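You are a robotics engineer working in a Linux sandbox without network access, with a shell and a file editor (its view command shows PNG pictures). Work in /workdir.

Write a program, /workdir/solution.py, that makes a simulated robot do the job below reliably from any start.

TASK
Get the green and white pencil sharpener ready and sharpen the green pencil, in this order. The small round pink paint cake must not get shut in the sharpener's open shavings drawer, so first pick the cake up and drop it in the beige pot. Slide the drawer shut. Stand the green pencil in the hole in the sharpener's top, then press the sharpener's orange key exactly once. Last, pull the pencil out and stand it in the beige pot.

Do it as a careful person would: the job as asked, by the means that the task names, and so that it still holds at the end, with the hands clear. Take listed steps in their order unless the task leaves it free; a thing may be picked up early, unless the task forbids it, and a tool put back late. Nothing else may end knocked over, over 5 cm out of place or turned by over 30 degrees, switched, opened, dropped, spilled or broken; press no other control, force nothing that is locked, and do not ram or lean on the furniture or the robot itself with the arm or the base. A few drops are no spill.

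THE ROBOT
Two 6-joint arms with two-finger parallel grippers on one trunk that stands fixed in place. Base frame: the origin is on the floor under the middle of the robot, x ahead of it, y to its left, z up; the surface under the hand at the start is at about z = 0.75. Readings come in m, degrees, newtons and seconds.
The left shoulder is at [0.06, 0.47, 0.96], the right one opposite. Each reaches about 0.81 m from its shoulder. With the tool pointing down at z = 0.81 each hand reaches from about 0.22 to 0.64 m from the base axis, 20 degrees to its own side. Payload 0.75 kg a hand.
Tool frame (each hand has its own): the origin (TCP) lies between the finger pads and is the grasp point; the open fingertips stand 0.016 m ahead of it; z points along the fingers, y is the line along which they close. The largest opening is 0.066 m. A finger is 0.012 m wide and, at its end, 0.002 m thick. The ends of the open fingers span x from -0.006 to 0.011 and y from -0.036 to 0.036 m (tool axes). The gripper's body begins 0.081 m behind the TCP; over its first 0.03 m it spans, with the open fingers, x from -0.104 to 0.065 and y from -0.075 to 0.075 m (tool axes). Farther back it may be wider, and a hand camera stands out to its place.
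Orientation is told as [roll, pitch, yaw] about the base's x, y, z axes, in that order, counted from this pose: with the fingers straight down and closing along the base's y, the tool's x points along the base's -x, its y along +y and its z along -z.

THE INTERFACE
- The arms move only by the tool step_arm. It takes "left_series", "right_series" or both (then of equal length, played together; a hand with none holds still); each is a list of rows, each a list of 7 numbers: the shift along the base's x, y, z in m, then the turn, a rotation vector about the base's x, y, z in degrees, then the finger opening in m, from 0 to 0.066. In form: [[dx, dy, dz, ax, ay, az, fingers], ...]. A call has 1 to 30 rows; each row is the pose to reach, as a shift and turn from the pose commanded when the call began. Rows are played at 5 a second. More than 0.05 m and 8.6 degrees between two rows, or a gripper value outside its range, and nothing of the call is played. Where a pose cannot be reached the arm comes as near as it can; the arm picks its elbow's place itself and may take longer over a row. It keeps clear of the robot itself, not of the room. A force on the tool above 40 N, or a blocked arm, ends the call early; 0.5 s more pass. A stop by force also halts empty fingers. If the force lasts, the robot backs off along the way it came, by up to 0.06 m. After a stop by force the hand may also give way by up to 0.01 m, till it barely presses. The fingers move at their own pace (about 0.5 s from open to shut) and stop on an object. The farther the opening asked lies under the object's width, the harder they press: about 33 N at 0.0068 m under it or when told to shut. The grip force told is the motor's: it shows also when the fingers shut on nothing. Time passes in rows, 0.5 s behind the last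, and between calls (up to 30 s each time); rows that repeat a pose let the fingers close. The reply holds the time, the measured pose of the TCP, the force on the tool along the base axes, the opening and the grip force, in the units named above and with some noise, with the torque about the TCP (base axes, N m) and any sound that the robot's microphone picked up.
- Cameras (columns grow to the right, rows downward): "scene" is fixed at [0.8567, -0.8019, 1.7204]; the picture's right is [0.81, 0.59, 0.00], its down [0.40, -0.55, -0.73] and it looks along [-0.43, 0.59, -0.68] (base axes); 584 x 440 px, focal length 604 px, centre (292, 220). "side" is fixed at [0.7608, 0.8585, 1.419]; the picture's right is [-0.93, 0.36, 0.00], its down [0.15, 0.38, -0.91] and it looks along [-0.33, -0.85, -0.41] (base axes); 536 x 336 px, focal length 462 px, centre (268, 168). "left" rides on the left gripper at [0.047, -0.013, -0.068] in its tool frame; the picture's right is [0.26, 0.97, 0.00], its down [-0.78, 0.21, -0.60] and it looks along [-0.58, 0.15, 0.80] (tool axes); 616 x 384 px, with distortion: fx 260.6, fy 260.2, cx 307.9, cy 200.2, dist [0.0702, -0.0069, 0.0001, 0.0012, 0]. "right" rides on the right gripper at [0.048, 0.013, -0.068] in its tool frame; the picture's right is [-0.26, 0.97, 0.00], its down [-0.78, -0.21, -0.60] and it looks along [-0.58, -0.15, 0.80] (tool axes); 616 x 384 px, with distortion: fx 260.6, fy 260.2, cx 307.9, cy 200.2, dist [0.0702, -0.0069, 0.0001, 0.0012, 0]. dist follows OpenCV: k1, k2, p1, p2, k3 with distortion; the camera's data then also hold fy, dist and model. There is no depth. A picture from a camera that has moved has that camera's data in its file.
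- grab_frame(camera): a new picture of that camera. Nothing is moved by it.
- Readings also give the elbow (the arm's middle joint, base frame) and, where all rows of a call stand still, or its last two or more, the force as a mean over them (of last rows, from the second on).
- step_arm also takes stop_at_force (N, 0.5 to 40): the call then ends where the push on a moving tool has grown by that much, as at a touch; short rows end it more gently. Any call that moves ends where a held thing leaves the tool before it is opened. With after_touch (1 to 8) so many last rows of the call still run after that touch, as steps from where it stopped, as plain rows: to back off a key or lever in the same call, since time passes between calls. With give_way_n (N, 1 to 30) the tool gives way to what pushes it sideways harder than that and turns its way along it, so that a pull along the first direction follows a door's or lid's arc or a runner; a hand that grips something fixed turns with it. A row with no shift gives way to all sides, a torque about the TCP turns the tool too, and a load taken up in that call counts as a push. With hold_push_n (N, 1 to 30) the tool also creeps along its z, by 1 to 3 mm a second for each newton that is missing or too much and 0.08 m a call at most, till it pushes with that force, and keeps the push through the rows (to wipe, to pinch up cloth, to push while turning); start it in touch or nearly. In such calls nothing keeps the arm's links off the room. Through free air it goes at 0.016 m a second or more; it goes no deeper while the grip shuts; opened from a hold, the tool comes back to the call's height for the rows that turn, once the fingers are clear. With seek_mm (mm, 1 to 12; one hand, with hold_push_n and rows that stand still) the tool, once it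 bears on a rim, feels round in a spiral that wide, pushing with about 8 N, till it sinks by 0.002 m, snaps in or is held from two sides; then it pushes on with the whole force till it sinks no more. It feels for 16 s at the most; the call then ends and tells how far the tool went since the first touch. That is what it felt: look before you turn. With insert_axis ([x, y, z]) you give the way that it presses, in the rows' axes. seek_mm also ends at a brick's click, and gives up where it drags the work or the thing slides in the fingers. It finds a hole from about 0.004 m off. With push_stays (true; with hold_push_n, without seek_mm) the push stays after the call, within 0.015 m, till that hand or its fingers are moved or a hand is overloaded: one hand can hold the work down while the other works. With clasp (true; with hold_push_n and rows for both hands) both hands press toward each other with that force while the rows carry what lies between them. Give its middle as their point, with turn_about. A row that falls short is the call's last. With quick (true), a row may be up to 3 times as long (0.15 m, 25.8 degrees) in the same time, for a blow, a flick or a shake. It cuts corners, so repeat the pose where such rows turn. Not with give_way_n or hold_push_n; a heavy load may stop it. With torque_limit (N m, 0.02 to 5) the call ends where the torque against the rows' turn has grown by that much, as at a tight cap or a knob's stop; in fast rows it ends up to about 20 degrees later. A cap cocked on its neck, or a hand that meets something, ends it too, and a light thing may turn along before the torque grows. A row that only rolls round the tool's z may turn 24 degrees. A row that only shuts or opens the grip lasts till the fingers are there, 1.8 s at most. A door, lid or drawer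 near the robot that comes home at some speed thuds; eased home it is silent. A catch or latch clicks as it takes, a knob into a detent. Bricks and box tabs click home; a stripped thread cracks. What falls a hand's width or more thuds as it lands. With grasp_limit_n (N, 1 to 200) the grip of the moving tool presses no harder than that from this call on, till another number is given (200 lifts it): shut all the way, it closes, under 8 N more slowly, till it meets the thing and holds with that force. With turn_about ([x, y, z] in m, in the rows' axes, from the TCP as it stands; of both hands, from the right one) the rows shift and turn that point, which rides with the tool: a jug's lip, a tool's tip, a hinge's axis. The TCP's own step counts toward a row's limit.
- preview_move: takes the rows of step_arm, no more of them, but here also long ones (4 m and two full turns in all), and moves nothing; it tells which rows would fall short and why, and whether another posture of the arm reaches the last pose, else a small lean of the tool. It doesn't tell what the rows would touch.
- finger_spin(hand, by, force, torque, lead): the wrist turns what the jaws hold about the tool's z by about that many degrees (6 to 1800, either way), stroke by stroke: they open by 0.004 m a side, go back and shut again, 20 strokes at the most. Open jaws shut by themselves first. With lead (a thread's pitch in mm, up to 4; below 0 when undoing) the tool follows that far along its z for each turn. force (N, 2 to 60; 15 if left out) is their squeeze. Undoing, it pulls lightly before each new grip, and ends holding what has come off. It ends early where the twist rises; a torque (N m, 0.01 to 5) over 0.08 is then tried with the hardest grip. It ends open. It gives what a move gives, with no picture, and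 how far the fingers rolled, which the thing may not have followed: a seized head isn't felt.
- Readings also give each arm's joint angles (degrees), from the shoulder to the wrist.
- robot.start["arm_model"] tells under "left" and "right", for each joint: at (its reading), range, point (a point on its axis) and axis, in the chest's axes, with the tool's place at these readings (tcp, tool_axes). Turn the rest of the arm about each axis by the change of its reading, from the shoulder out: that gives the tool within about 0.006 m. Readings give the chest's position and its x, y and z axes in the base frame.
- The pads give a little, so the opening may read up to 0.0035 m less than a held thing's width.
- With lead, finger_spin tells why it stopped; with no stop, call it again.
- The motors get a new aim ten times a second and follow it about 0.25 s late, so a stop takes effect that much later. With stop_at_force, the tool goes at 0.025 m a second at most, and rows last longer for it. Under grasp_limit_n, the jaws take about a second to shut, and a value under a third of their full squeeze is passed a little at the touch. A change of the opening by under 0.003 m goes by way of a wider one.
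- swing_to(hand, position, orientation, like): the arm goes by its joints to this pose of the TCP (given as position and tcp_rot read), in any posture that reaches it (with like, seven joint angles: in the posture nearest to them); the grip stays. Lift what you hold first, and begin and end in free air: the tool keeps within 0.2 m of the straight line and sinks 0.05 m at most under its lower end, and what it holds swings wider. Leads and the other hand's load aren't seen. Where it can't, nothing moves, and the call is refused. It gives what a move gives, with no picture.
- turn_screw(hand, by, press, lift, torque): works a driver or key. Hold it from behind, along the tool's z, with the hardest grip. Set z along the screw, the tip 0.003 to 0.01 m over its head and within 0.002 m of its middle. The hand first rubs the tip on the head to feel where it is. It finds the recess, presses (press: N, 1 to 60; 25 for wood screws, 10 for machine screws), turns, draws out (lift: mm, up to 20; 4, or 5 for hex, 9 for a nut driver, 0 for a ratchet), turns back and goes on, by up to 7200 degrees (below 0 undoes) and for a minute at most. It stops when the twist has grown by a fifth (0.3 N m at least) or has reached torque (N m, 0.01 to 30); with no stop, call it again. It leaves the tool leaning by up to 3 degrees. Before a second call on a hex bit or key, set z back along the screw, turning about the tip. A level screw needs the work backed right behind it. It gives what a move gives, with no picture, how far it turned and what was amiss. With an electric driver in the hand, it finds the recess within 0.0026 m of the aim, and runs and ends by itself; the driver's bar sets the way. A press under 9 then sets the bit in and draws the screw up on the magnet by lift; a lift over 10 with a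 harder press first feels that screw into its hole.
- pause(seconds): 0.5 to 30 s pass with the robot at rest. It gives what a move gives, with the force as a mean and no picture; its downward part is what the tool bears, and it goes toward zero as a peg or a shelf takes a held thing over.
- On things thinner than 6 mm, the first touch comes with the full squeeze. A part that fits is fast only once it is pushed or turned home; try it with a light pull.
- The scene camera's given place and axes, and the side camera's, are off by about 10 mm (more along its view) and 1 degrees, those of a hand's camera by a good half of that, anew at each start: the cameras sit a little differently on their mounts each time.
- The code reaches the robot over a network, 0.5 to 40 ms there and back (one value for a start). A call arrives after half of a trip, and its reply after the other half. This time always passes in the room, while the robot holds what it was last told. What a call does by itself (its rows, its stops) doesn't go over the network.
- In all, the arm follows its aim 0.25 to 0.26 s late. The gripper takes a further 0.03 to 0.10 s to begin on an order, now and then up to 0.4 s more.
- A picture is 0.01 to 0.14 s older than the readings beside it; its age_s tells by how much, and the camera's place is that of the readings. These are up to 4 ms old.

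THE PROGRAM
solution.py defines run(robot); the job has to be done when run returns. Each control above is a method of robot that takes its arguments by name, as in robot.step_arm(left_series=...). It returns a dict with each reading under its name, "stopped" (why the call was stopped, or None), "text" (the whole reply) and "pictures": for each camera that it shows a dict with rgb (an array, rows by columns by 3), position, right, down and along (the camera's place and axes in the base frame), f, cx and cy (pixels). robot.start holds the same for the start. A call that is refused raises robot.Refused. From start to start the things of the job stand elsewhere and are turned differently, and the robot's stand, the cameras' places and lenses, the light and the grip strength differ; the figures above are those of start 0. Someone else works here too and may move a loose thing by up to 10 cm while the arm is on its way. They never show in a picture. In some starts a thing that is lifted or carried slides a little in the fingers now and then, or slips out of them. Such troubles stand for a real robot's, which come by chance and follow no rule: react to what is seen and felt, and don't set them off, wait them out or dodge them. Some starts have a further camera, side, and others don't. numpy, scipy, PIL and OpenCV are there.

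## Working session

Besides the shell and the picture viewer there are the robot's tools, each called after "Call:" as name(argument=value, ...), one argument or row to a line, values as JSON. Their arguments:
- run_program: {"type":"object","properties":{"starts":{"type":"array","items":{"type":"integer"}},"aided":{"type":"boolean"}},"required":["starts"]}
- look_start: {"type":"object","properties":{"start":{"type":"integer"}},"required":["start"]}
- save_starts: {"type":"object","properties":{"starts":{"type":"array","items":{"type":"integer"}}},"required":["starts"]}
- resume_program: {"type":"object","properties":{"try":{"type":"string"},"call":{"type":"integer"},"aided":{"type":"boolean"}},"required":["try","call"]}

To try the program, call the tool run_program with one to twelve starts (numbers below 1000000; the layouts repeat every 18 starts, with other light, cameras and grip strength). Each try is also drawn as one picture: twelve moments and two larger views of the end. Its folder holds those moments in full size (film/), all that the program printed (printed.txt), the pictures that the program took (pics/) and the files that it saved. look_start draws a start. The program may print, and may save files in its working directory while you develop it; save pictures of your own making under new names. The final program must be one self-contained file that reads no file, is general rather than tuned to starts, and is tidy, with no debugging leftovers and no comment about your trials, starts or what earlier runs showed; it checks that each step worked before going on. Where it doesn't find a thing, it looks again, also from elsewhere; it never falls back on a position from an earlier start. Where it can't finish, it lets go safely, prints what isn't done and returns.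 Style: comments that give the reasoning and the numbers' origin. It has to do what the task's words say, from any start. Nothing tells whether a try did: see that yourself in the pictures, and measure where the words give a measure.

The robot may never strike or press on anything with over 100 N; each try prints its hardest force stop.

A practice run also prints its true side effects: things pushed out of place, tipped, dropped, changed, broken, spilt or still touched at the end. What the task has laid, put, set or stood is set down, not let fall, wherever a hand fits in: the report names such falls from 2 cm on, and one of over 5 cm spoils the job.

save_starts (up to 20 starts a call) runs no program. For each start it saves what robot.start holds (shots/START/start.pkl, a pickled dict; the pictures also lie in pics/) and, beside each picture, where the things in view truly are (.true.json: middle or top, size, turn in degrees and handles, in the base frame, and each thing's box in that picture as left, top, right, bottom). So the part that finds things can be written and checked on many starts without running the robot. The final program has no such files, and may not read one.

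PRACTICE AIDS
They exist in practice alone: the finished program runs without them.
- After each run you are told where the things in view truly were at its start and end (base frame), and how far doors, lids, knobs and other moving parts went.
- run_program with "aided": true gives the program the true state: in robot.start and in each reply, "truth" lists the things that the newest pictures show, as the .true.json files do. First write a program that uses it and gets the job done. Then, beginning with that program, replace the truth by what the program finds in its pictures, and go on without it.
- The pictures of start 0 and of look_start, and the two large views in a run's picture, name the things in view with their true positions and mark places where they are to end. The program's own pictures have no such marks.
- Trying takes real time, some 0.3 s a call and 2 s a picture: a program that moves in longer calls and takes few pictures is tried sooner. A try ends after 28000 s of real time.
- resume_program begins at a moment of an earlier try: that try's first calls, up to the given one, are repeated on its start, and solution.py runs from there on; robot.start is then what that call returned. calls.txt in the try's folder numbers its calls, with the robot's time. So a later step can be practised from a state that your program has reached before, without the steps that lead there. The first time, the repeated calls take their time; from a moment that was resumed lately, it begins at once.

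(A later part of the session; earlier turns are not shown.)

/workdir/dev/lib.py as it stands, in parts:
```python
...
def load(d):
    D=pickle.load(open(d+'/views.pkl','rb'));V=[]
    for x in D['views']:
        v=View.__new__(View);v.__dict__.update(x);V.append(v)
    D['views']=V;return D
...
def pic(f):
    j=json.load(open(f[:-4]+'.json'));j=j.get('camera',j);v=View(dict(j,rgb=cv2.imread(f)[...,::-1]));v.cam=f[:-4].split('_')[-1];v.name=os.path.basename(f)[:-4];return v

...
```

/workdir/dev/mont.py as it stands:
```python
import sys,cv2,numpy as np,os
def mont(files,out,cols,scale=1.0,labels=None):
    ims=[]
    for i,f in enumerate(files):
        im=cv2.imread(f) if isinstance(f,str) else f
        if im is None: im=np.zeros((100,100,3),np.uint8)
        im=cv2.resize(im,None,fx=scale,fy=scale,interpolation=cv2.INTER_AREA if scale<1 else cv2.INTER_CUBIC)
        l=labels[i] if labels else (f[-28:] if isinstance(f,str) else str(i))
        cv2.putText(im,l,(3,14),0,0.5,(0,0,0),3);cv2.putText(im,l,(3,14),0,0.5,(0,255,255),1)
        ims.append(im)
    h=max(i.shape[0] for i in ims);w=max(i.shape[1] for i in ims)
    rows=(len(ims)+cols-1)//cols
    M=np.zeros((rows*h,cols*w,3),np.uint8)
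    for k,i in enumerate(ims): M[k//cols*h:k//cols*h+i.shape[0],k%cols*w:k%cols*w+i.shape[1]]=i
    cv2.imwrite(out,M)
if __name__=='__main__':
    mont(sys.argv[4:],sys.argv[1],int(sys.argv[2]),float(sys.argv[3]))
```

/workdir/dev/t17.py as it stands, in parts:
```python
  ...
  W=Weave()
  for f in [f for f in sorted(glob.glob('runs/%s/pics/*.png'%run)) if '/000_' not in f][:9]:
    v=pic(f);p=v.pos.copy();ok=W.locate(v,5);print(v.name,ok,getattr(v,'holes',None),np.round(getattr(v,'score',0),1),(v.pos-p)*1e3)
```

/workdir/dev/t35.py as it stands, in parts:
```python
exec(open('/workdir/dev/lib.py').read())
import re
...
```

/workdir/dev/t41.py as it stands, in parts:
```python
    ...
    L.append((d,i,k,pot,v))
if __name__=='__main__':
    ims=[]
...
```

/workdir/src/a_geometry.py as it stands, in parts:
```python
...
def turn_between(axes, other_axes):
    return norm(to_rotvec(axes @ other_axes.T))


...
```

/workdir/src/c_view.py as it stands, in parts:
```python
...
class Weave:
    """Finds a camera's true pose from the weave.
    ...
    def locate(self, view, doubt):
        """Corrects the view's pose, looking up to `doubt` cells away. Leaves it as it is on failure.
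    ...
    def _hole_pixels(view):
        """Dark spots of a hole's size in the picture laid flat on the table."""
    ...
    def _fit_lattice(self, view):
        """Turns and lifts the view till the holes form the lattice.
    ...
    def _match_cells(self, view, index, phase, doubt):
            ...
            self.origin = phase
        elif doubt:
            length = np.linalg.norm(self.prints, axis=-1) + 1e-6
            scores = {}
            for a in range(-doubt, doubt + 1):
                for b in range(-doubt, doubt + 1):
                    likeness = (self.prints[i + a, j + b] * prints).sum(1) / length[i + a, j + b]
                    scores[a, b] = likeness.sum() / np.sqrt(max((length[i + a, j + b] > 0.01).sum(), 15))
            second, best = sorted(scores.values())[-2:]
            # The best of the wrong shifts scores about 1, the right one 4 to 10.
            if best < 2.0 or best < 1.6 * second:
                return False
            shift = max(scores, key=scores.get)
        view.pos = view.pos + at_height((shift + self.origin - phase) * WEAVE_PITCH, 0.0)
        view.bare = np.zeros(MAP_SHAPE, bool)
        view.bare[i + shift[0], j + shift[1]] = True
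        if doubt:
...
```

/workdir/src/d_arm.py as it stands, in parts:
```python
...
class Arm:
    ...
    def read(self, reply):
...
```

Call:
run_program(
  starts=[7001,15013,23456,48611,90210,131313,271828,314159,555555,640007,808080,999983],
)

```text
start 7001: the program ran to its end; ended at 512 s after 234 calls; force stops 0; side effects: none; picture: runs/038_start7001/film.png
truly, at the start (base frame, m): rose paint cake middle [0.485, 0.086, 0.756], turned 69.0 degrees; brush pot middle [0.259, -0.208, 0.8], turned -107.0 degrees; shavings drawer middle [0.54, -0.022, 0.772], slid to 0.054 (shut 0.0, open 0.055); coloured pencil middle [0.403, 0.011, 0.753], turned 124.0 degrees; sharpener hole top [0.614, -0.02, 0.823], turned -89.0 degrees; sharpener key middle [0.586, -0.021, 0.867], slid to -0.0 (shut 0.0, open 0.003); eraser middle [0.3, 0.05, 0.756], turned -90.0 degrees; electric pencil sharpener middle [0.614, -0.02, 0.808], turned -89.0 degrees; ink pad middle [0.449, -0.265, 0.756], turned -90.0 degrees; rubber stamp middle [0.45, -0.36, 0.789], turned -78.0 degrees; ink pad lid middle [0.521, -0.265, 0.753], turned to 180.0 degrees (shut 0.0, open 180.0); embosser lever middle [0.649, -0.14, 0.846], turned to -24.0 degrees (shut -24.0, open 1.0)
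truly, at the end (base frame, m): rose paint cake middle [0.261, -0.21, 0.762], turned 38.0 degrees; brush pot middle [0.259, -0.208, 0.8], turned -107.0 degrees; shavings drawer middle [0.594, -0.021, 0.772], slid to 0.0 (shut 0.0, open 0.055); coloured pencil middle [0.269, -0.218, 0.826], turned 133.0 degrees; sharpener hole top [0.614, -0.02, 0.823], turned -89.0 degrees; sharpener key middle [0.586, -0.021, 0.867], slid to -0.0 (shut 0.0, open 0.003); rubber stamp middle [0.45, -0.36, 0.789], turned -78.0 degrees; ink pad middle [0.449, -0.265, 0.756], turned -90.0 degrees; dryer switch middle [0.59, -0.45, 0.805], slid to 0.0 (shut 0.0, open 0.01); craft dryer middle [0.555, -0.45, 0.776], turned 180.0 degrees; blank watercolour card middle [0.51, -0.553, 0.75], turned -83.0 degrees; ink pad lid middle [0.521, -0.265, 0.753], turned to 180.0 degrees (shut 0.0, open 180.0)
truly, parts that move: shavings drawer slides from 0 (shut) to 55 (open) mm: 54 at the start, -0 to 54 on the way, 0 at the end; sharpener key slides from 0 (shut) to 3 (open) mm: -0 at the start, -0 to 3 on the way, -0 at the end; ink pad lid turns from 0 (shut) to 180 (open) degrees: 180 at the start, 180 to 180 on the way, 180 at the end; embosser lever turns from -24 (shut) to 1 (open) degrees: -24 at the start, -24 to -24 on the way, -24 at the end; dryer switch slides from 0 (shut) to 10 (open) mm: 0 at the start, 0 to 0 on the way, 0 at the end
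done

start 15013: the program ran to its end; ended at 403 s after 199 calls; force stops 0; side effects: none; picture: runs/038_start15013/film.png
truly, at the start (base frame, m): rose paint cake middle [0.498, 0.012, 0.756], turned 17.0 degrees; brush pot middle [0.294, -0.282, 0.8], turned -107.0 degrees; shavings drawer middle [0.54, -0.072, 0.772], slid to 0.054 (shut 0.0, open 0.055); coloured pencil middle [0.319, -0.138, 0.753], turned -24.0 degrees; sharpener hole top [0.614, -0.07, 0.823], turned -89.0 degrees; sharpener key middle [0.586, -0.071, 0.867], slid to -0.0 (shut 0.0, open 0.003); eraser middle [0.3, 0.0, 0.756], turned -90.0 degrees; electric pencil sharpener middle [0.614, -0.07, 0.808], turned -89.0 degrees; ink pad middle [0.449, -0.315, 0.756], turned -90.0 degrees; rubber stamp middle [0.45, -0.41, 0.789], turned -78.0 degrees; ink pad lid middle [0.521, -0.315, 0.753], turned to 180.0 degrees (shut 0.0, open 180.0); embosser lever middle [0.649, -0.19, 0.846], turned to -24.0 degrees (shut -24.0, open 1.0)
truly, at the end (base frame, m): rose paint cake middle [0.294, -0.278, 0.762], turned -11.0 degrees; brush pot middle [0.294, -0.282, 0.8], turned -107.0 degrees; shavings drawer middle [0.594, -0.071, 0.772], slid to 0.0 (shut 0.0, open 0.055); coloured pencil middle [0.294, -0.268, 0.826], turned -86.0 degrees; sharpener hole top [0.614, -0.07, 0.823], turned -89.0 degrees; sharpener key middle [0.586, -0.071, 0.867], slid to -0.0 (shut 0.0, open 0.003); rubber stamp middle [0.45, -0.41, 0.789], turned -78.0 degrees; ink pad middle [0.449, -0.315, 0.756], turned -90.0 degrees; dryer switch middle [0.59, -0.5, 0.805], slid to 0.0 (shut 0.0, open 0.01); ink pad lid middle [0.521, -0.315, 0.753], turned to 180.0 degrees (shut 0.0,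 open 180.0); craft dryer middle [0.555, -0.5, 0.776], turned 180.0 degrees; blank watercolour card middle [0.51, -0.603, 0.75], turned -83.0 degrees
truly, parts that move: shavings drawer slides from 0 (shut) to 55 (open) mm: 54 at the start, 0 to 54 on the way, 0 at the end; sharpener key slides from 0 (shut) to 3 (open) mm: -0 at the start, -0 to 3 on the way, -0 at the end; ink pad lid turns from 0 (shut) to 180 (open) degrees: 180 at the start, 180 to 180 on the way, 180 at the end; embosser lever turns from -24 (shut) to 1 (open) degrees: -24 at the start, -24 to -24 on the way, -24 at the end; dryer switch slides from 0 (shut) to 10 (open) mm: 0 at the start, 0 to 0 on the way, 0 at the end
done

start 23456: the program ran to its end; ended at 423 s after 198 calls; force stops 0; side effects: none; picture: runs/038_start23456/film.png
truly, at the start (base frame, m): rose paint cake middle [0.514, 0.015, 0.756], turned 35.0 degrees; brush pot middle [0.306, -0.232, 0.8], turned -80.0 degrees; shavings drawer middle [0.54, -0.072, 0.772], slid to 0.054 (shut 0.0, open 0.055); coloured pencil middle [0.417, 0.001, 0.753], turned 161.0 degrees; sharpener hole top [0.614, -0.07, 0.823], turned -89.0 degrees; sharpener key middle [0.586, -0.071, 0.867], slid to -0.0 (shut 0.0, open 0.003); eraser middle [0.3, 0.0, 0.756], turned -90.0 degrees; electric pencil sharpener middle [0.614, -0.07, 0.808], turned -89.0 degrees; ink pad middle [0.449, -0.315, 0.756], turned -90.0 degrees; rubber stamp middle [0.45, -0.41, 0.789], turned -78.0 degrees; embosser lever middle [0.649, -0.19, 0.846], turned to -24.0 degrees (shut -24.0, open 1.0); ink pad lid middle [0.521, -0.315, 0.753], turned to 180.0 degrees (shut 0.0, open 180.0)
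truly, at the end (base frame, m): rose paint cake middle [0.305, -0.228, 0.762], turned 35.0 degrees; brush pot middle [0.306, -0.232, 0.8], turned -80.0 degrees; shavings drawer middle [0.594, -0.071, 0.772], slid to 0.0 (shut 0.0, open 0.055); coloured pencil middle [0.307, -0.218, 0.826], turned -92.0 degrees; sharpener hole top [0.614, -0.07, 0.823], turned -89.0 degrees; sharpener key middle [0.586, -0.071, 0.867], slid to -0.0 (shut 0.0, open 0.003); rubber stamp middle [0.45, -0.41, 0.789], turned -78.0 degrees; ink pad middle [0.449, -0.315, 0.756], turned -90.0 degrees; dryer switch middle [0.59, -0.5, 0.805], slid to 0.0 (shut 0.0, open 0.01); ink pad lid middle [0.521, -0.315, 0.753], turned to 180.0 degrees (shut 0.0, open 180.0); craft dryer middle [0.555, -0.5, 0.776], turned 180.0 degrees; blank watercolour card middle [0.51, -0.603, 0.75], turned -83.0 degrees
truly, parts that move: shavings drawer slides from 0 (shut) to 55 (open) mm: 54 at the start, -0 to 54 on the way, 0 at the end; sharpener key slides from 0 (shut) to 3 (open) mm: -0 at the start, -0 to 3 on the way, -0 at the end; embosser lever turns from -24 (shut) to 1 (open) degrees: -24 at the start, -24 to -24 on the way, -24 at the end; ink pad lid turns from 0 (shut) to 180 (open) degrees: 180 at the start, 180 to 180 on the way, 180 at the end; dryer switch slides from 0 (shut) to 10 (open) mm: 0 at the start, 0 to 0 on the way, 0 at the end
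done

start 48611: the program ran to its end; ended at 413 s after 210 calls; force stops 0; side effects: none; picture: runs/038_start48611/film.png
truly, at the start (base frame, m): rose paint cake middle [0.467, -0.033, 0.756], turned 157.0 degrees; brush pot middle [0.316, -0.183, 0.8], turned 176.0 degrees; shavings drawer middle [0.54, 0.028, 0.772], slid to 0.054 (shut 0.0, open 0.055); coloured pencil middle [0.408, 0.041, 0.753], turned 26.0 degrees; sharpener hole top [0.614, 0.03, 0.823], turned -89.0 degrees; sharpener key middle [0.586, 0.029, 0.867], slid to -0.0 (shut 0.0, open 0.003); eraser middle [0.3, 0.1, 0.756], turned -90.0 degrees; electric pencil sharpener middle [0.614, 0.03, 0.808], turned -89.0 degrees; ink pad middle [0.449, -0.215, 0.756], turned -90.0 degrees; rubber stamp middle [0.45, -0.31, 0.789], turned -78.0 degrees; embosser lever middle [0.649, -0.09, 0.846], turned to -24.0 degrees (shut -24.0, open 1.0); ink pad lid middle [0.521, -0.215, 0.753], turned to 180.0 degrees (shut 0.0, open 180.0)
truly, at the end (base frame, m): rose paint cake middle [0.315, -0.182, 0.762], turned 158.0 degrees; brush pot middle [0.316, -0.183, 0.8], turned 176.0 degrees; shavings drawer middle [0.594, 0.029, 0.772], slid to 0.0 (shut 0.0, open 0.055); coloured pencil middle [0.303, -0.189, 0.826], turned 11.0 degrees; sharpener hole top [0.614, 0.029, 0.823], turned -88.0 degrees; sharpener key middle [0.586, 0.029, 0.867], slid to -0.0 (shut 0.0, open 0.003); rubber stamp middle [0.45, -0.31, 0.789], turned -78.0 degrees; dryer switch middle [0.59, -0.4, 0.805], slid to 0.0 (shut 0.0, open 0.01); blank watercolour card middle [0.51, -0.503, 0.75], turned -83.0 degrees; craft dryer middle [0.555, -0.4, 0.776], turned 180.0 degrees; ink pad middle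 [0.449, -0.215, 0.756], turned -90.0 degrees
truly, parts that move: shavings drawer slides from 0 (shut) to 55 (open) mm: 54 at the start, -0 to 54 on the way, 0 at the end; sharpener key slides from 0 (shut) to 3 (open) mm: -0 at the start, -0 to 3 on the way, -0 at the end; embosser lever turns from -24 (shut) to 1 (open) degrees: -24 at the start, -24 to -24 on the way, -24 at the end; ink pad lid turns from 0 (shut) to 180 (open) degrees: 180 at the start, 180 to 180 on the way, 180 at the end; dryer switch slides from 0 (shut) to 10 (open) mm: 0 at the start, 0 to 0 on the way, 0 at the end
done

start 90210: the program ran to its end; ended at 415 s after 202 calls; force stops 0; side effects: none; picture: runs/038_start90210/film.png
truly, at the start (base frame, m): rose paint cake middle [0.506, -0.142, 0.756], turned 147.0 degrees; brush pot middle [0.311, -0.205, 0.8], turned -111.0 degrees; shavings drawer middle [0.59, -0.072, 0.772], slid to 0.054 (shut 0.0, open 0.055); coloured pencil middle [0.486, -0.12, 0.753], turned 78.0 degrees; sharpener hole top [0.664, -0.07, 0.823], turned -89.0 degrees; sharpener key middle [0.636, -0.071, 0.867], slid to -0.0 (shut 0.0, open 0.003); eraser middle [0.35, 0.0, 0.756], turned -90.0 degrees
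truly, at the end (base frame, m): rose paint cake middle [0.31, -0.203, 0.762], turned 157.0 degrees; brush pot middle [0.311, -0.205, 0.8], turned -111.0 degrees; shavings drawer middle [0.644, -0.071, 0.772], slid to 0.0 (shut 0.0, open 0.055); coloured pencil middle [0.325, -0.207, 0.826], turned 175.0 degrees; sharpener hole top [0.664, -0.07, 0.823], turned -89.0 degrees; sharpener key middle [0.636, -0.071, 0.867], slid to -0.0 (shut 0.0, open 0.003); rubber stamp middle [0.5, -0.41, 0.789], turned -78.0 degrees; ink pad middle [0.499, -0.315, 0.756], turned -90.0 degrees
truly, parts that move: shavings drawer slides from 0 (shut) to 55 (open) mm: 54 at the start, -0 to 54 on the way, 0 at the end; sharpener key slides from 0 (shut) to 3 (open) mm: -0 at the start, -0 to 3 on the way, -0 at the end; ink pad lid turns from 0 (shut) to 180 (open) degrees: 180 at the start, 180 to 180 on the way, 180 at the end; embosser lever turns from -24 (shut) to 1 (open) degrees: -24 at the start, -24 to -24 on the way, -24 at the end; dryer switch slides from 0 (shut) to 10 (open) mm: 0 at the start, 0 to 0 on the way, 0 at the end
done

start 131313: the program ran to its end; ended at 403 s after 199 calls; force stops 0; side effects: none; picture: runs/038_start131313/film.png
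truly, at the start (base frame, m): rose paint cake middle [0.415, -0.048, 0.756], turned 81.0 degrees; brush pot middle [0.242, -0.177, 0.8], turned -153.0 degrees; shavings drawer middle [0.54, -0.072, 0.772], slid to 0.054 (shut 0.0, open 0.055); coloured pencil middle [0.472, -0.063, 0.753], turned 74.0 degrees; sharpener hole top [0.614, -0.07, 0.823], turned -89.0 degrees; sharpener key middle [0.586, -0.071, 0.867], slid to -0.0 (shut 0.0, open 0.003); eraser middle [0.3, 0.0, 0.756], turned -90.0 degrees; ink pad middle [0.449, -0.315, 0.756], turned -90.0 degrees; embosser lever middle [0.649, -0.19, 0.846], turned to -24.0 degrees (shut -24.0, open 1.0); ink pad lid middle [0.521, -0.315, 0.753], turned to 180.0 degrees (shut 0.0, open 180.0); rubber stamp middle [0.45, -0.41, 0.789], turned -78.0 degrees; electric pencil sharpener middle [0.614, -0.07, 0.808], turned -89.0 degrees; card embosser middle [0.65, -0.19, 0.775], turned -90.0 degrees; dryer switch middle [0.59, -0.5, 0.805], slid to 0.0 (shut 0.0, open 0.01); craft dryer middle [0.555, -0.5, 0.776], turned 180.0 degrees
truly, at the end (base frame, m): rose paint cake middle [0.242, -0.176, 0.762], turned 91.0 degrees; brush pot middle [0.242, -0.177, 0.8], turned -153.0 degrees; shavings drawer middle [0.594, -0.071, 0.772], slid to 0.0 (shut 0.0, open 0.055); coloured pencil middle [0.238, -0.163, 0.826], turned -82.0 degrees; sharpener hole top [0.614, -0.07, 0.823], turned -89.0 degrees; sharpener key middle [0.586, -0.071, 0.867], slid to -0.0 (shut 0.0, open 0.003); rubber stamp middle [0.45, -0.41, 0.789], turned -78.0 degrees; ink pad middle [0.449, -0.315, 0.756], turned -90.0 degrees; dryer switch middle [0.59, -0.5, 0.805], slid to 0.0 (shut 0.0, open 0.01); ink pad lid middle [0.521,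 -0.315, 0.753], turned to 180.0 degrees (shut 0.0, open 180.0); craft dryer middle [0.555, -0.5, 0.776], turned 180.0 degrees; blank watercolour card middle [0.51, -0.603, 0.75], turned -83.0 degrees
truly, parts that move: shavings drawer slides from 0 (shut) to 55 (open) mm: 54 at the start, -0 to 54 on the way, 0 at the end; sharpener key slides from 0 (shut) to 3 (open) mm: -0 at the start, -0 to 3 on the way, -0 at the end; embosser lever turns from -24 (shut) to 1 (open) degrees: -24 at the start, -24 to -24 on the way, -24 at the end; ink pad lid turns from 0 (shut) to 180 (open) degrees: 180 at the start, 180 to 180 on the way, 180 at the end; dryer switch slides from 0 (shut) to 10 (open) mm: 0 at the start, 0 to 0 on the way, 0 at the end
done

start 271828: the program ran to its end; ended at 423 s after 198 calls; force stops 0; side effects: none; picture: runs/038_start271828/film.png
truly, at the start (base frame, m): rose paint cake middle [0.615, 0.133, 0.756], turned 156.0 degrees; brush pot middle [0.248, -0.059, 0.8], turned 112.0 degrees; shavings drawer middle [0.54, 0.028, 0.772], slid to 0.054 (shut 0.0, open 0.055); coloured pencil middle [0.39, -0.015, 0.753], turned 95.0 degrees; sharpener hole top [0.614, 0.03, 0.823], turned -89.0 degrees; sharpener key middle [0.586, 0.029, 0.867], slid to -0.0 (shut 0.0, open 0.003); eraser middle [0.3, 0.1, 0.756], turned -90.0 degrees; electric pencil sharpener middle [0.614, 0.03, 0.808], turned -89.0 degrees; ink pad middle [0.449, -0.215, 0.756], turned -90.0 degrees; rubber stamp middle [0.45, -0.31, 0.789], turned -78.0 degrees; ink pad lid middle [0.521, -0.215, 0.753], turned to 180.0 degrees (shut 0.0, open 180.0); embosser lever middle [0.649, -0.09, 0.846], turned to -24.0 degrees (shut -24.0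, open 1.0)
truly, at the end (base frame, m): rose paint cake middle [0.247, -0.053, 0.762], turned 107.0 degrees; brush pot middle [0.248, -0.059, 0.8], turned 112.0 degrees; shavings drawer middle [0.594, 0.029, 0.772], slid to 0.0 (shut 0.0, open 0.055); coloured pencil middle [0.236, -0.051, 0.826], turned -44.0 degrees; sharpener hole top [0.614, 0.03, 0.823], turned -89.0 degrees; sharpener key middle [0.586, 0.029, 0.867], slid to -0.0 (shut 0.0, open 0.003); rubber stamp middle [0.45, -0.31, 0.789], turned -78.0 degrees; dryer switch middle [0.59, -0.4, 0.805], slid to 0.0 (shut 0.0, open 0.01); blank watercolour card middle [0.51, -0.503, 0.75], turned -83.0 degrees; craft dryer middle [0.555, -0.4, 0.776], turned 180.0 degrees; ink pad middle [0.449, -0.215, 0.756], turned -90.0 degrees; blank watercolour card middle [0.498, -0.625, 0.75], turned -93.0 degrees
truly, parts that move: shavings drawer slides from 0 (shut) to 55 (open) mm: 54 at the start, 0 to 54 on the way, 0 at the end; sharpener key slides from 0 (shut) to 3 (open) mm: -0 at the start, -0 to 3 on the way, -0 at the end; ink pad lid turns from 0 (shut) to 180 (open) degrees: 180 at the start, 180 to 180 on the way, 180 at the end; embosser lever turns from -24 (shut) to 1 (open) degrees: -24 at the start, -24 to -24 on the way, -24 at the end; dryer switch slides from 0 (shut) to 10 (open) mm: 0 at the start, 0 to 0 on the way, 0 at the end
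done

start 314159: the program ran to its end; ended at 480 s after 225 calls; force stops 0; side effects: none; picture: runs/038_start314159/film.png
truly, at the start (base frame, m): rose paint cake middle [0.462, -0.058, 0.756], turned -90.0 degrees; brush pot middle [0.245, -0.01, 0.8], turned 40.0 degrees; shavings drawer middle [0.54, 0.028, 0.772], slid to 0.054 (shut 0.0, open 0.055); coloured pencil middle [0.419, 0.095, 0.753], turned -146.0 degrees; sharpener hole top [0.614, 0.03, 0.823], turned -89.0 degrees; sharpener key middle [0.586, 0.029, 0.867], slid to -0.0 (shut 0.0, open 0.003); ink pad middle [0.449, -0.215, 0.756], turned -90.0 degrees; rubber stamp middle [0.45, -0.31, 0.789], turned -78.0 degrees; ink pad lid middle [0.521, -0.215, 0.753], turned to 180.0 degrees (shut 0.0, open 180.0); eraser middle [0.3, 0.1, 0.756], turned -90.0 degrees; embosser lever middle [0.649, -0.09, 0.846], turned to -24.0 degrees (shut -24.0, open 1.0); electric pencil sharpener middle [0.614, 0.03, 0.808], turned -89.0 degrees; card embosser middle [0.65, -0.09, 0.775], turned -90.0 degrees; dryer switch middle [0.59, -0.4, 0.805], slid to 0.0 (shut 0.0, open 0.01); craft dryer middle [0.555, -0.4, 0.776], turned 180.0 degrees
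truly, at the end (base frame, m): rose paint cake middle [0.245, -0.01, 0.762], turned -70.0 degrees; brush pot middle [0.245, -0.01, 0.8], turned 40.0 degrees; shavings drawer middle [0.594, 0.029, 0.772], slid to 0.0 (shut 0.0, open 0.055); coloured pencil middle [0.234, -0.019, 0.826], turned 41.0 degrees; sharpener hole top [0.614, 0.03, 0.823], turned -89.0 degrees; sharpener key middle [0.586, 0.029, 0.867], slid to -0.0 (shut 0.0, open 0.003); rubber stamp middle [0.45, -0.31, 0.789], turned -78.0 degrees; dryer switch middle [0.59, -0.4, 0.805], slid to 0.0 (shut 0.0, open 0.01); blank watercolour card middle [0.51, -0.503, 0.75], turned -83.0 degrees; craft dryer middle [0.555, -0.4, 0.776], turned 180.0 degrees; ink pad middle [0.449, -0.215, 0.756], turned -90.0 degrees
truly, parts that move: shavings drawer slides from 0 (shut) to 55 (open) mm: 54 at the start, -0 to 54 on the way, 0 at the end; sharpener key slides from 0 (shut) to 3 (open) mm: -0 at the start, -0 to 3 on the way, -0 at the end; ink pad lid turns from 0 (shut) to 180 (open) degrees: 180 at the start, 180 to 180 on the way, 180 at the end; embosser lever turns from -24 (shut) to 1 (open) degrees: -24 at the start, -24 to -24 on the way, -24 at the end; dryer switch slides from 0 (shut) to 10 (open) mm: 0 at the start, 0 to 0 on the way, 0 at the end
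setback: the table's weave was not made out
done

start 555555: the program ran to its end; ended at 505 s after 235 calls; force stops 0; side effects: none; picture: runs/038_start555555/film.png
truly, at the start (base frame, m): rose paint cake middle [0.415, -0.048, 0.756], turned 81.0 degrees; brush pot middle [0.242, -0.177, 0.8], turned -153.0 degrees; shavings drawer middle [0.54, -0.072, 0.772], slid to 0.054 (shut 0.0, open 0.055); coloured pencil middle [0.472, -0.063, 0.753], turned 74.0 degrees; sharpener hole top [0.614, -0.07, 0.823], turned -89.0 degrees; sharpener key middle [0.586, -0.071, 0.867], slid to -0.0 (shut 0.0, open 0.003); eraser middle [0.3, 0.0, 0.756], turned -90.0 degrees; electric pencil sharpener middle [0.614, -0.07, 0.808], turned -89.0 degrees; ink pad middle [0.449, -0.315, 0.756], turned -90.0 degrees; rubber stamp middle [0.45, -0.41, 0.789], turned -78.0 degrees; embosser lever middle [0.649, -0.19, 0.846], turned to -24.0 degrees (shut -24.0, open 1.0); ink pad lid middle [0.521, -0.315, 0.753], turned to 180.0 degrees (shut 0.0, open 180.0)
truly, at the end (base frame, m): rose paint cake middle [0.246, -0.174, 0.762], turned 93.0 degrees; brush pot middle [0.242, -0.177, 0.8], turned -153.0 degrees; shavings drawer middle [0.594, -0.071, 0.772], slid to 0.0 (shut 0.0, open 0.055); coloured pencil middle [0.248, -0.164, 0.826], turned -129.0 degrees; sharpener key middle [0.586, -0.071, 0.867], slid to -0.0 (shut 0.0, open 0.003); rubber stamp middle [0.45, -0.41, 0.789], turned -78.0 degrees; ink pad middle [0.449, -0.315, 0.756], turned -90.0 degrees; dryer switch middle [0.59, -0.5, 0.805], slid to 0.0 (shut 0.0, open 0.01); ink pad lid middle [0.521, -0.315, 0.753], turned to 180.0 degrees (shut 0.0, open 180.0); craft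 dryer middle [0.555, -0.5, 0.776], turned 180.0 degrees; blank watercolour card middle [0.51, -0.603, 0.75], turned -83.0 degrees
truly, parts that move: shavings drawer slides from 0 (shut) to 55 (open) mm: 54 at the start, -0 to 54 on the way, 0 at the end; sharpener key slides from 0 (shut) to 3 (open) mm: -0 at the start, -0 to 3 on the way, -0 at the end; embosser lever turns from -24 (shut) to 1 (open) degrees: -24 at the start, -24 to -24 on the way, -24 at the end; ink pad lid turns from 0 (shut) to 180 (open) degrees: 180 at the start, 180 to 180 on the way, 180 at the end; dryer switch slides from 0 (shut) to 10 (open) mm: 0 at the start, 0 to 0 on the way, 0 at the end
setback: a thing is no longer where it was
done

start 640007: the program ran to its end; ended at 433 s after 205 calls; force stops 0; side effects: none; picture: runs/038_start640007/film.png
truly, at the start (base frame, m): rose paint cake middle [0.485, 0.086, 0.756], turned 69.0 degrees; brush pot middle [0.259, -0.208, 0.8], turned -107.0 degrees; shavings drawer middle [0.54, -0.022, 0.772], slid to 0.054 (shut 0.0, open 0.055); coloured pencil middle [0.403, 0.011, 0.753], turned 124.0 degrees; sharpener hole top [0.614, -0.02, 0.823], turned -89.0 degrees; sharpener key middle [0.586, -0.021, 0.867], slid to -0.0 (shut 0.0, open 0.003); ink pad middle [0.449, -0.265, 0.756], turned -90.0 degrees; eraser middle [0.3, 0.05, 0.756], turned -90.0 degrees; rubber stamp middle [0.45, -0.36, 0.789], turned -78.0 degrees; ink pad lid middle [0.521, -0.265, 0.753], turned to 180.0 degrees (shut 0.0, open 180.0); embosser lever middle [0.649, -0.14, 0.846], turned to -24.0 degrees (shut -24.0, open 1.0); electric pencil sharpener middle [0.614, -0.02, 0.808], turned -89.0 degrees; card embosser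 middle [0.65, -0.14, 0.775], turned -90.0 degrees
truly, at the end (base frame, m): rose paint cake middle [0.259, -0.202, 0.762], turned 38.0 degrees; brush pot middle [0.259, -0.208, 0.8], turned -107.0 degrees; shavings drawer middle [0.595, -0.02, 0.772], slid to 0.0 (shut 0.0, open 0.055); coloured pencil middle [0.261, -0.194, 0.826], turned -91.0 degrees; sharpener hole top [0.614, -0.02, 0.823], turned -89.0 degrees; sharpener key middle [0.586, -0.021, 0.867], slid to -0.0 (shut 0.0, open 0.003); rubber stamp middle [0.45, -0.36, 0.789], turned -78.0 degrees; ink pad middle [0.449, -0.265, 0.756], turned -90.0 degrees; dryer switch middle [0.59, -0.45, 0.805], slid to 0.0 (shut 0.0, open 0.01); craft dryer middle [0.555, -0.45, 0.776], turned 180.0 degrees; blank watercolour card middle [0.51, -0.553, 0.75], turned -83.0 degrees; ink pad lid middle [0.521, -0.265, 0.753], turned to 180.0 degrees (shut 0.0, open 180.0)
truly, parts that move: shavings drawer slides from 0 (shut) to 55 (open) mm: 54 at the start, -0 to 54 on the way, 0 at the end; sharpener key slides from 0 (shut) to 3 (open) mm: -0 at the start, -0 to 3 on the way, -0 at the end; ink pad lid turns from 0 (shut) to 180 (open) degrees: 180 at the start, 180 to 180 on the way, 180 at the end; embosser lever turns from -24 (shut) to 1 (open) degrees: -24 at the start, -24 to -24 on the way, -24 at the end; dryer switch slides from 0 (shut) to 10 (open) mm: 0 at the start, 0 to 0 on the way, 0 at the end
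done

start 808080: the program ran to its end; ended at 438 s after 209 calls; force stops 0; side effects: none; picture: runs/038_start808080/film.png
truly, at the start (base frame, m): rose paint cake middle [0.394, -0.01, 0.756], turned 64.0 degrees; brush pot middle [0.321, -0.244, 0.8], turned -52.0 degrees; shavings drawer middle [0.54, 0.028, 0.772], slid to 0.054 (shut 0.0, open 0.055); coloured pencil middle [0.398, 0.099, 0.753], turned 145.0 degrees; sharpener hole top [0.614, 0.03, 0.823], turned -89.0 degrees; sharpener key middle [0.586, 0.029, 0.867], slid to -0.0 (shut 0.0, open 0.003); eraser middle [0.3, 0.1, 0.756], turned -90.0 degrees; electric pencil sharpener middle [0.614, 0.03, 0.808], turned -89.0 degrees; ink pad middle [0.449, -0.215, 0.756], turned -90.0 degrees; rubber stamp middle [0.45, -0.31, 0.789], turned -78.0 degrees; ink pad lid middle [0.521, -0.215, 0.753], turned to 180.0 degrees (shut 0.0, open 180.0); embosser lever middle [0.649, -0.09, 0.846], turned to -24.0 degrees (shut -24.0, open 1.0)
truly, at the end (base frame, m): rose paint cake middle [0.328, -0.243, 0.762], turned 54.0 degrees; brush pot middle [0.321, -0.244, 0.8], turned -52.0 degrees; shavings drawer middle [0.594, 0.029, 0.772], slid to 0.0 (shut 0.0, open 0.055); coloured pencil middle [0.33, -0.234, 0.826], turned -132.0 degrees; sharpener hole top [0.614, 0.03, 0.823], turned -89.0 degrees; sharpener key middle [0.586, 0.029, 0.867], slid to -0.0 (shut 0.0, open 0.003); rubber stamp middle [0.45, -0.31, 0.789], turned -78.0 degrees; dryer switch middle [0.59, -0.4, 0.805], slid to 0.0 (shut 0.0, open 0.01); blank watercolour card middle [0.51, -0.503, 0.75], turned -83.0 degrees; craft dryer middle [0.555, -0.4, 0.776], turned 180.0 degrees; ink pad middle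 [0.449, -0.215, 0.756], turned -90.0 degrees; blank watercolour card middle [0.498, -0.625, 0.75], turned -93.0 degrees
truly, parts that move: shavings drawer slides from 0 (shut) to 55 (open) mm: 54 at the start, 0 to 54 on the way, 0 at the end; sharpener key slides from 0 (shut) to 3 (open) mm: -0 at the start, -0 to 3 on the way, -0 at the end; ink pad lid turns from 0 (shut) to 180 (open) degrees: 180 at the start, 180 to 180 on the way, 180 at the end; embosser lever turns from -24 (shut) to 1 (open) degrees: -24 at the start, -24 to -24 on the way, -24 at the end; dryer switch slides from 0 (shut) to 10 (open) mm: 0 at the start, 0 to 0 on the way, 0 at the end
done

start 999983: the program ran to its end; ended at 404 s after 196 calls; force stops 0; side effects: none; picture: runs/038_start999983/film.png
truly, at the start (base frame, m): rose paint cake middle [0.467, -0.033, 0.756], turned 157.0 degrees; brush pot middle [0.316, -0.183, 0.8], turned 176.0 degrees; shavings drawer middle [0.54, 0.028, 0.772], slid to 0.054 (shut 0.0, open 0.055); coloured pencil middle [0.408, 0.041, 0.753], turned 26.0 degrees; sharpener hole top [0.614, 0.03, 0.823], turned -89.0 degrees; sharpener key middle [0.586, 0.029, 0.867], slid to -0.0 (shut 0.0, open 0.003); eraser middle [0.3, 0.1, 0.756], turned -90.0 degrees; ink pad middle [0.449, -0.215, 0.756], turned -90.0 degrees; electric pencil sharpener middle [0.614, 0.03, 0.808], turned -89.0 degrees; rubber stamp middle [0.45, -0.31, 0.789], turned -78.0 degrees; ink pad lid middle [0.521, -0.215, 0.753], turned to 180.0 degrees (shut 0.0, open 180.0); embosser lever middle [0.649, -0.09, 0.846], turned to -24.0 degrees (shut -24.0, open 1.0)
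truly, at the end (base frame, m): rose paint cake middle [0.308, -0.179, 0.762], turned 160.0 degrees; brush pot middle [0.316, -0.183, 0.8], turned 176.0 degrees; shavings drawer middle [0.594, 0.029, 0.772], slid to 0.0 (shut 0.0, open 0.055); coloured pencil middle [0.302, -0.185, 0.826], turned 2.0 degrees; sharpener hole top [0.614, 0.03, 0.823], turned -89.0 degrees; sharpener key middle [0.586, 0.029, 0.867], slid to -0.0 (shut 0.0, open 0.003); rubber stamp middle [0.45, -0.31, 0.789], turned -78.0 degrees; dryer switch middle [0.59, -0.4, 0.805], slid to 0.0 (shut 0.0, open 0.01); blank watercolour card middle [0.51, -0.503, 0.75], turned -83.0 degrees; craft dryer middle [0.555, -0.4, 0.776], turned 180.0 degrees; ink pad middle [0.449, -0.215, 0.756], turned -90.0 degrees
truly, parts that move: shavings drawer slides from 0 (shut) to 55 (open) mm: 54 at the start, -0 to 54 on the way, 0 at the end; sharpener key slides from 0 (shut) to 3 (open) mm: -0 at the start, -0 to 3 on the way, -0 at the end; ink pad lid turns from 0 (shut) to 180 (open) degrees: 180 at the start, 180 to 180 on the way, 180 at the end; embosser lever turns from -24 (shut) to 1 (open) degrees: -24 at the start, -24 to -24 on the way, -24 at the end; dryer switch slides from 0 (shut) to 10 (open) mm: 0 at the start, 0 to 0 on the way, 0 at the end
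done
```

```bash
cd /workdir && cat dev/lib.py | head -30; ls runs/038_start314159/pics | grep png | head -40 | tr '\n' ' '; cat runs/038_start314159/pics/$(ls runs/038_start314159/pics | grep right.json | sed -n 2p) | head -c 700
```

```text
import pickle,sys,glob,json,os,time
sys.path.insert(0,'/workdir/dev')
from mont import mont
for f in sorted(glob.glob('/workdir/src/[a-y]_*.py')):exec(compile(open(f).read(),f,'exec'))
np.set_printoptions(precision=4,suppress=True,linewidth=200)
def load(d):
    D=pickle.load(open(d+'/views.pkl','rb'));V=[]
    for x in D['views']:
        v=View.__new__(View);v.__dict__.update(x);V.append(v)
    D['views']=V;return D
def zoom(v,k=2):return cv2.resize(v.rgb[...,::-1],None,fx=k,fy=k,interpolation=cv2.INTER_CUBIC)
def draw(im,v,P,k=2,col=(0,255,0),closed=False):
    P=np.array(P,float)
    if closed:P=np.vstack([P,P[:1]])
    P=np.vstack([np.linspace(a,b,8) for a,b in zip(P,P[1:])])
    uv=(v.project(P)+0.5)*k-0.5
    cv2.polylines(im,[np.round(np.clip(uv,-1e4,1e4)*16).astype(np.int32)],False,col,1,cv2.LINE_AA,4)
def box(im,v,p,R,lo,hi,k=2,col=(0,255,0)):
    import itertools
    C=np.array(list(itertools.product(*zip(lo,hi))))@R.T+p
    for a,b in((0,1),(2,3),(4,5),(6,7),(0,2),(1,3),(4,6),(5,7),(0,4),(1,5),(2,6),(3,7)):draw(im,v,[C[a],C[b]],k,col)
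def circle(c,r,n=40):
    a=np.linspace(0,2*np.pi,n);return np.array(c)+r*np.column_stack([np.cos(a),np.sin(a),0*a])

def pic(f):
    j=json.load(open(f[:-4]+'.json'));j=j.get('camera',j);v=View(dict(j,rgb=cv2.imread(f)[...,::-1]));v.cam=f[:-4].split('_')[-1];v.name=os.path.basename(f)[:-4];return v

class Fake:
    def __init__(s,start):s.start=start
def offline(D,k,start=None):
000_left.png 000_right.png 000_scene.png 000_side.png 013_scene.png 015_right.png 018_right.png 020_right.png 024_right.png 027_right.png 030_right.png 034_left.png 037_left.png 039_left.png 043_left.png 046_left.png 055_scene.png 057_right.png 060_right.png 062_right.png 066_right.png 069_right.png 071_right.png 075_left.png 078_left.png 080_left.png 084_left.png 086_left.png 092_right.png 104_scene.png 112_right.png 117_left.png 118_scene.png 132_left.png 133_scene.png 136_left.png 154_right.png 157_right.png 158_scene.png 167_right.png {"position": [0.2544, -0.1888, 1.1471], "right": [0.254, 0.9672, -0.0021], "down": [0.7768, -0.2027, 0.5962], "along": [0.5762, -0.1531, -0.8028], "f": 260.6, "cx": 307.9, "cy": 200.2, "fy": 260.2, "dist": [0.0702, -0.0069, 0.0001, 0.0012, 0], "model": "radial", "age_s": 0.042}
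```

```bash
cd /workdir && sed -n 30,60p dev/lib.py; cat > dev/t50.py <<'E'
exec(open('/workdir/dev/lib.py').read())
d=sys.argv[1]
W=Weave()
src=open('/workdir/src/c_view.py').read().replace("second, best = sorted(scores.values())[-2:]","second, best = sorted(scores.values())[-2:];INFO.append((round(best,1),round(second,1),max(scores,key=scores.get),len(index)))")
INFO=[];exec(src);W=Weave()
fs=[f for f in sorted(glob.glob(d+'/pics/*.png')) if not os.path.basename(f).startswith('000')][:int(sys.argv[2])]
for f in fs:
    v=pic(f);p0,a0=v.pos.copy(),v.axes.copy();n=len(W._hole_pixels(v));INFO.clear()
    v2=pic(f);fit=W._fit_lattice(v2)
    ok=W.locate(v,5)
    print(v.name,'holes',n,'fit',None if fit is None else (len(fit[0]),round(fit[2],1)),ok,INFO,((v.pos-p0)*1e3).round(0),round(turn_between(v.axes,a0),1))
E
python3 dev/t50.py runs/038_start314159 24
```

```text
def offline(D,k,start=None):
    """a Job in the state of view k (calibration redone from the views)"""
    st=dict(D['start']);sn=pickle.load(open('/workdir/shots/0/start.pkl','rb'));st['pictures']=sn['pictures']
    j=Job(Fake(st));j.weave.origin=D['weave']
    for v in D['views'][:k+1]:
        if v.located:
            j.room.carve(j.weave,v)
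            if v.cam!='scene':
                a=j.arms[v.cam];a.shots.append((*v.taken,v.pos,v.axes));a.camera_in_tool=v.taken[1:];a.last=v
    for s,a in j.arms.items():
        a.shots.pop();a.calibrate(a.last);a.reading=D['views'][k].q[s]-a.offsets
    return j
def sheet(V,ks,cols=3,k=0.66,mark=None):
    ims=[]
    for a in ks:
        v=V[a];im=zoom(v,1)
        if mark:mark(im,v)
        im=cv2.resize(im,(int(616*k),int(384*k)),interpolation=cv2.INTER_AREA);cv2.putText(im,'%d %s'%(a,v.cam),(4,14),0,0.5,(0,255,255),1);ims.append(im)
    while len(ims)%cols:ims.append(ims[0]*0)
    cv2.imwrite('/tmp/a.png',np.vstack([np.hstack(ims[i:i+cols]) for i in range(0,len(ims),cols)]))
013_scene holes 881 fit (491, 1.5) True [] [ 0.  0. 13.] 0.6
015_right holes 1461 fit (1177, 2.8) False [(np.float64(1.4), np.float64(0.7), (1, -1), 1133)] [0. 0. 0.] 0.0
018_right holes 625 fit (460, 2.9) False [(np.float64(1.2), np.float64(0.8), (0, -1), 452)] [0. 0. 0.] 0.0
020_right holes 832 fit (661, 3.0) False [(np.float64(1.8), np.float64(0.5), (0, -1), 657)] [0. 0. 0.] 0.0
024_right holes 1218 fit (926, 3.2) False [(np.float64(1.4), np.float64(0.8), (0, -2), 937)] [0. 0. 0.] 0.0
027_right holes 876 fit (729, 2.9) False [(np.float64(0.8), np.float64(0.6), (1, -2), 710)] [0. 0. 0.] 0.0
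030_right holes 713 fit (500, 2.4) False [(np.float64(0.8), np.float64(0.7), (1, -1), 465)] [0. 0. 0.] 0.0
034_left holes 847 fit (571, 3.1) True [(np.float64(2.6), np.float64(0.9), (-1, -2), 576)] [ -8. -21.   6.] 3.1
037_left holes 578 fit (396, 3.0) True [(np.float64(5.5), np.float64(1.0), (0, -1), 427)] [ -1. -19.   6.] 3.0
039_left holes 726 fit (604, 3.0) True [(np.float64(7.0), np.float64(1.2), (0, -2), 618)] [  1. -22.  10.] 2.9
043_left holes 499 fit (284, 3.3) True [(np.float64(4.1), np.float64(0.9), (-1, -2), 312)] [-11. -23.   7.] 3.3
046_left holes 714 fit (470, 3.0) True [(np.float64(7.7), np.float64(1.1), (0, -1), 481)] [ -4. -18.   6.] 3.0
055_scene holes 861 fit (464, 1.5) True [(np.float64(15.7), np.float64(1.1), (0, 0), 467)] [-0.  0. 13.] 0.6
057_right holes 1471 fit (1185, 2.8) True [(np.float64(7.9), np.float64(0.8), (1, -1), 1141)] [  9. -19.  -9.] 2.7
060_right holes 594 fit (441, 2.8) True [(np.float64(7.1), np.float64(1.1), (0, -1), 434)] [  4. -15.  -5.] 2.8
062_right holes 817 fit (647, 3.0) True [(np.float64(8.5), np.float64(0.9), (0, -1), 635)] [  1. -17.  -8.] 2.9
066_right holes 1173 fit (888, 3.2) True [(np.float64(10.5), np.float64(1.0), (0, -1), 899)] [  5. -19. -13.] 2.9
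069_right holes 911 fit (742, 2.9) True [(np.float64(8.3), np.float64(1.2), (1, -2), 710)] [  8. -22.  -9.] 2.7
071_right holes 719 fit (496, 2.4) True [(np.float64(5.4), np.float64(1.4), (1, -1), 483)] [ 10. -18.  -6.] 2.3
075_left holes 840 fit (550, 3.1) True [(np.float64(10.6), np.float64(1.3), (-1, -2), 560)] [ -7. -21.   6.] 3.0
078_left holes 593 fit (410, 3.1) True [(np.float64(9.2), np.float64(1.3), (0, -1), 425)] [ -1. -19.   6.] 3.0
080_left holes 714 fit (585, 3.0) True [(np.float64(11.2), np.float64(1.1), (0, -2), 598)] [  0. -21.   9.] 2.9
084_left holes 493 fit (281, 3.3) True [(np.float64(8.5), np.float64(1.6), (-1, -2), 322)] [-11. -23.   7.] 3.3
086_left holes 771 fit (535, 3.0) True [(np.float64(10.5), np.float64(1.2), (0, -1), 549)] [ -4. -18.   6.] 3.0
```

```bash
cd /workdir && nproc && cat > dev/t51.py <<'E'
exec(open('/workdir/dev/lib.py').read())
cv2.setNumThreads(1)
src=open('/workdir/src/c_view.py').read().replace("second, best = sorted(scores.values())[-2:]","second, best = sorted(scores.values())[-2:];INFO.append((float(best),float(second)))")
INFO=[];exec(src)
def job(d):
    fs=[f for f in sorted(glob.glob(d+'/pics/*.png')) if not os.path.basename(f).startswith('000')][:12]
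    S=[f for f in fs if 'scene' in f][:1];R=[f for f in fs if 'right' in f][:4];L=[f for f in fs if 'left' in f][:4]
    def seq(order):
        W=Weave();o=[]
        for f in order:
            v=pic(f);p0=v.pos.copy();INFO.clear();ok=W.locate(v,5);o.append((ok,*(INFO[0] if INFO else (np.nan,np.nan)),*(v.pos-p0)[:2]))
        return np.array(o,float)
    return d,seq(S+R[:1]),seq(R+L+S)
if __name__=='__main__':
    from multiprocessing import Pool
    ds=[d for d in sorted(glob.glob('runs/02[1-4]*')+glob.glob('runs/03[5-8]*'))]
    with Pool(os.cpu_count()) as P:res=P.map(job,ds)
    pickle.dump(res,open('/tmp/t51.pkl','wb'))
    a=np.array([r[1][1] for r in res]);print('scene first: first hand best',np.sort(a[:,1]).round(1))
    b=np.array([r[2] for r in res])
    print('hands first: fails',(b[:,:,0]==0).sum(0));print('min best',np.nanmin(b[:,1:,1],0).round(1),'min ratio',np.nanmin(b[:,1:,1]/b[:,1:,2],0).round(1))
    print('scene best',np.sort(b[:,-1,1]).round(1));print('scene shift mm',np.percentile(np.abs(b[:,-1,3:])*1e3,[50,90,100],axis=0).round())
    print('left shift mm',np.percentile(np.abs(b[:,4,3:])*1e3,[50,90,100],axis=0).round())
E
OMP_NUM_THREADS=1 timeout 560 python3 dev/t51.py
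```

```text
2
scene first: first hand best [1.2 1.4 3.2 3.2 3.5 3.6 3.9 4.1 4.2 4.3 4.3 4.3 4.4 4.5 4.5 4.6 4.6 4.7 4.7 4.8 4.8 4.8 4.8 5.  5.  5.  5.1 5.1 5.2 5.2 5.2 5.2 5.4 5.4 5.4 5.5 5.5 5.5 5.6 5.6 5.6 5.6 5.7 5.7 5.8 5.8 5.8 6.  6.
 6.1 6.1 6.1 6.2 6.4 6.5 6.6 6.6 6.6 6.7 6.9 7.  7.  7.1 7.1 7.4]
hands first: fails [0 0 0 0 0 0 0 0 0]
min best [4.2 6.3 7.1 6.9 6.7 7.1 3.1 2. ] min ratio [4.1 5.2 5.7 5.9 4.6 6.  2.  2.5]
scene best [ 2.   4.   5.6  5.6  5.7  5.8  5.9  6.2  6.3  6.4  6.8  6.8  6.9  7.   7.1  7.1  7.3  7.4  7.5  7.7  7.7  7.7  7.8  7.9  8.   8.   8.   8.   8.1  8.1  8.1  8.1  8.2  8.2  8.2  8.2  8.2  8.2  8.3
  8.4  8.4  8.5  8.5  8.6  8.6  8.6  8.7  8.8  8.9  9.   9.   9.   9.4  9.4  9.4  9.6  9.6  9.8  9.8  9.8 10.  10.1 10.3 10.3 10.5]
scene shift mm [[ 6.  6.]
 [16. 13.]
 [25. 23.]]
left shift mm [[ 5.  5.]
 [13. 12.]
 [18. 17.]]
```

```bash
cd /workdir && python3 - <<'E'
import pickle,numpy as np,cv2,glob
res=pickle.load(open('/tmp/t51.pkl','rb'))
low=sorted(res,key=lambda r:r[2][-1,1])[:2]+sorted(res,key=lambda r:r[1][1,1])[:2]
for r in low:print(r[0],r[1][1,1:3].round(1),r[2][-1].round(3))
ims=[cv2.resize(cv2.imread(sorted(glob.glob(d+'/pics/0*_scene.png'))[1])[200:440,60:440],None,fx=1.2,fy=1.2,interpolation=cv2.INTER_CUBIC) for d in (low[0][0],low[1][0],'runs/038_start999983')]
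cv2.imwrite('/tmp/a.png',np.hstack(ims))
E
```

```text
runs/036_start229 [1.2 1.1] [1.000e+00 2.042e+00 8.250e-01 2.000e-03 3.000e-03]
runs/038_start314159 [1.4 0.7] [ 1.     3.958  0.87  -0.009  0.019]
runs/036_start229 [1.2 1.1] [1.000e+00 2.042e+00 8.250e-01 2.000e-03 3.000e-03]
runs/038_start314159 [1.4 0.7] [ 1.     3.958  0.87  -0.009  0.019]
```

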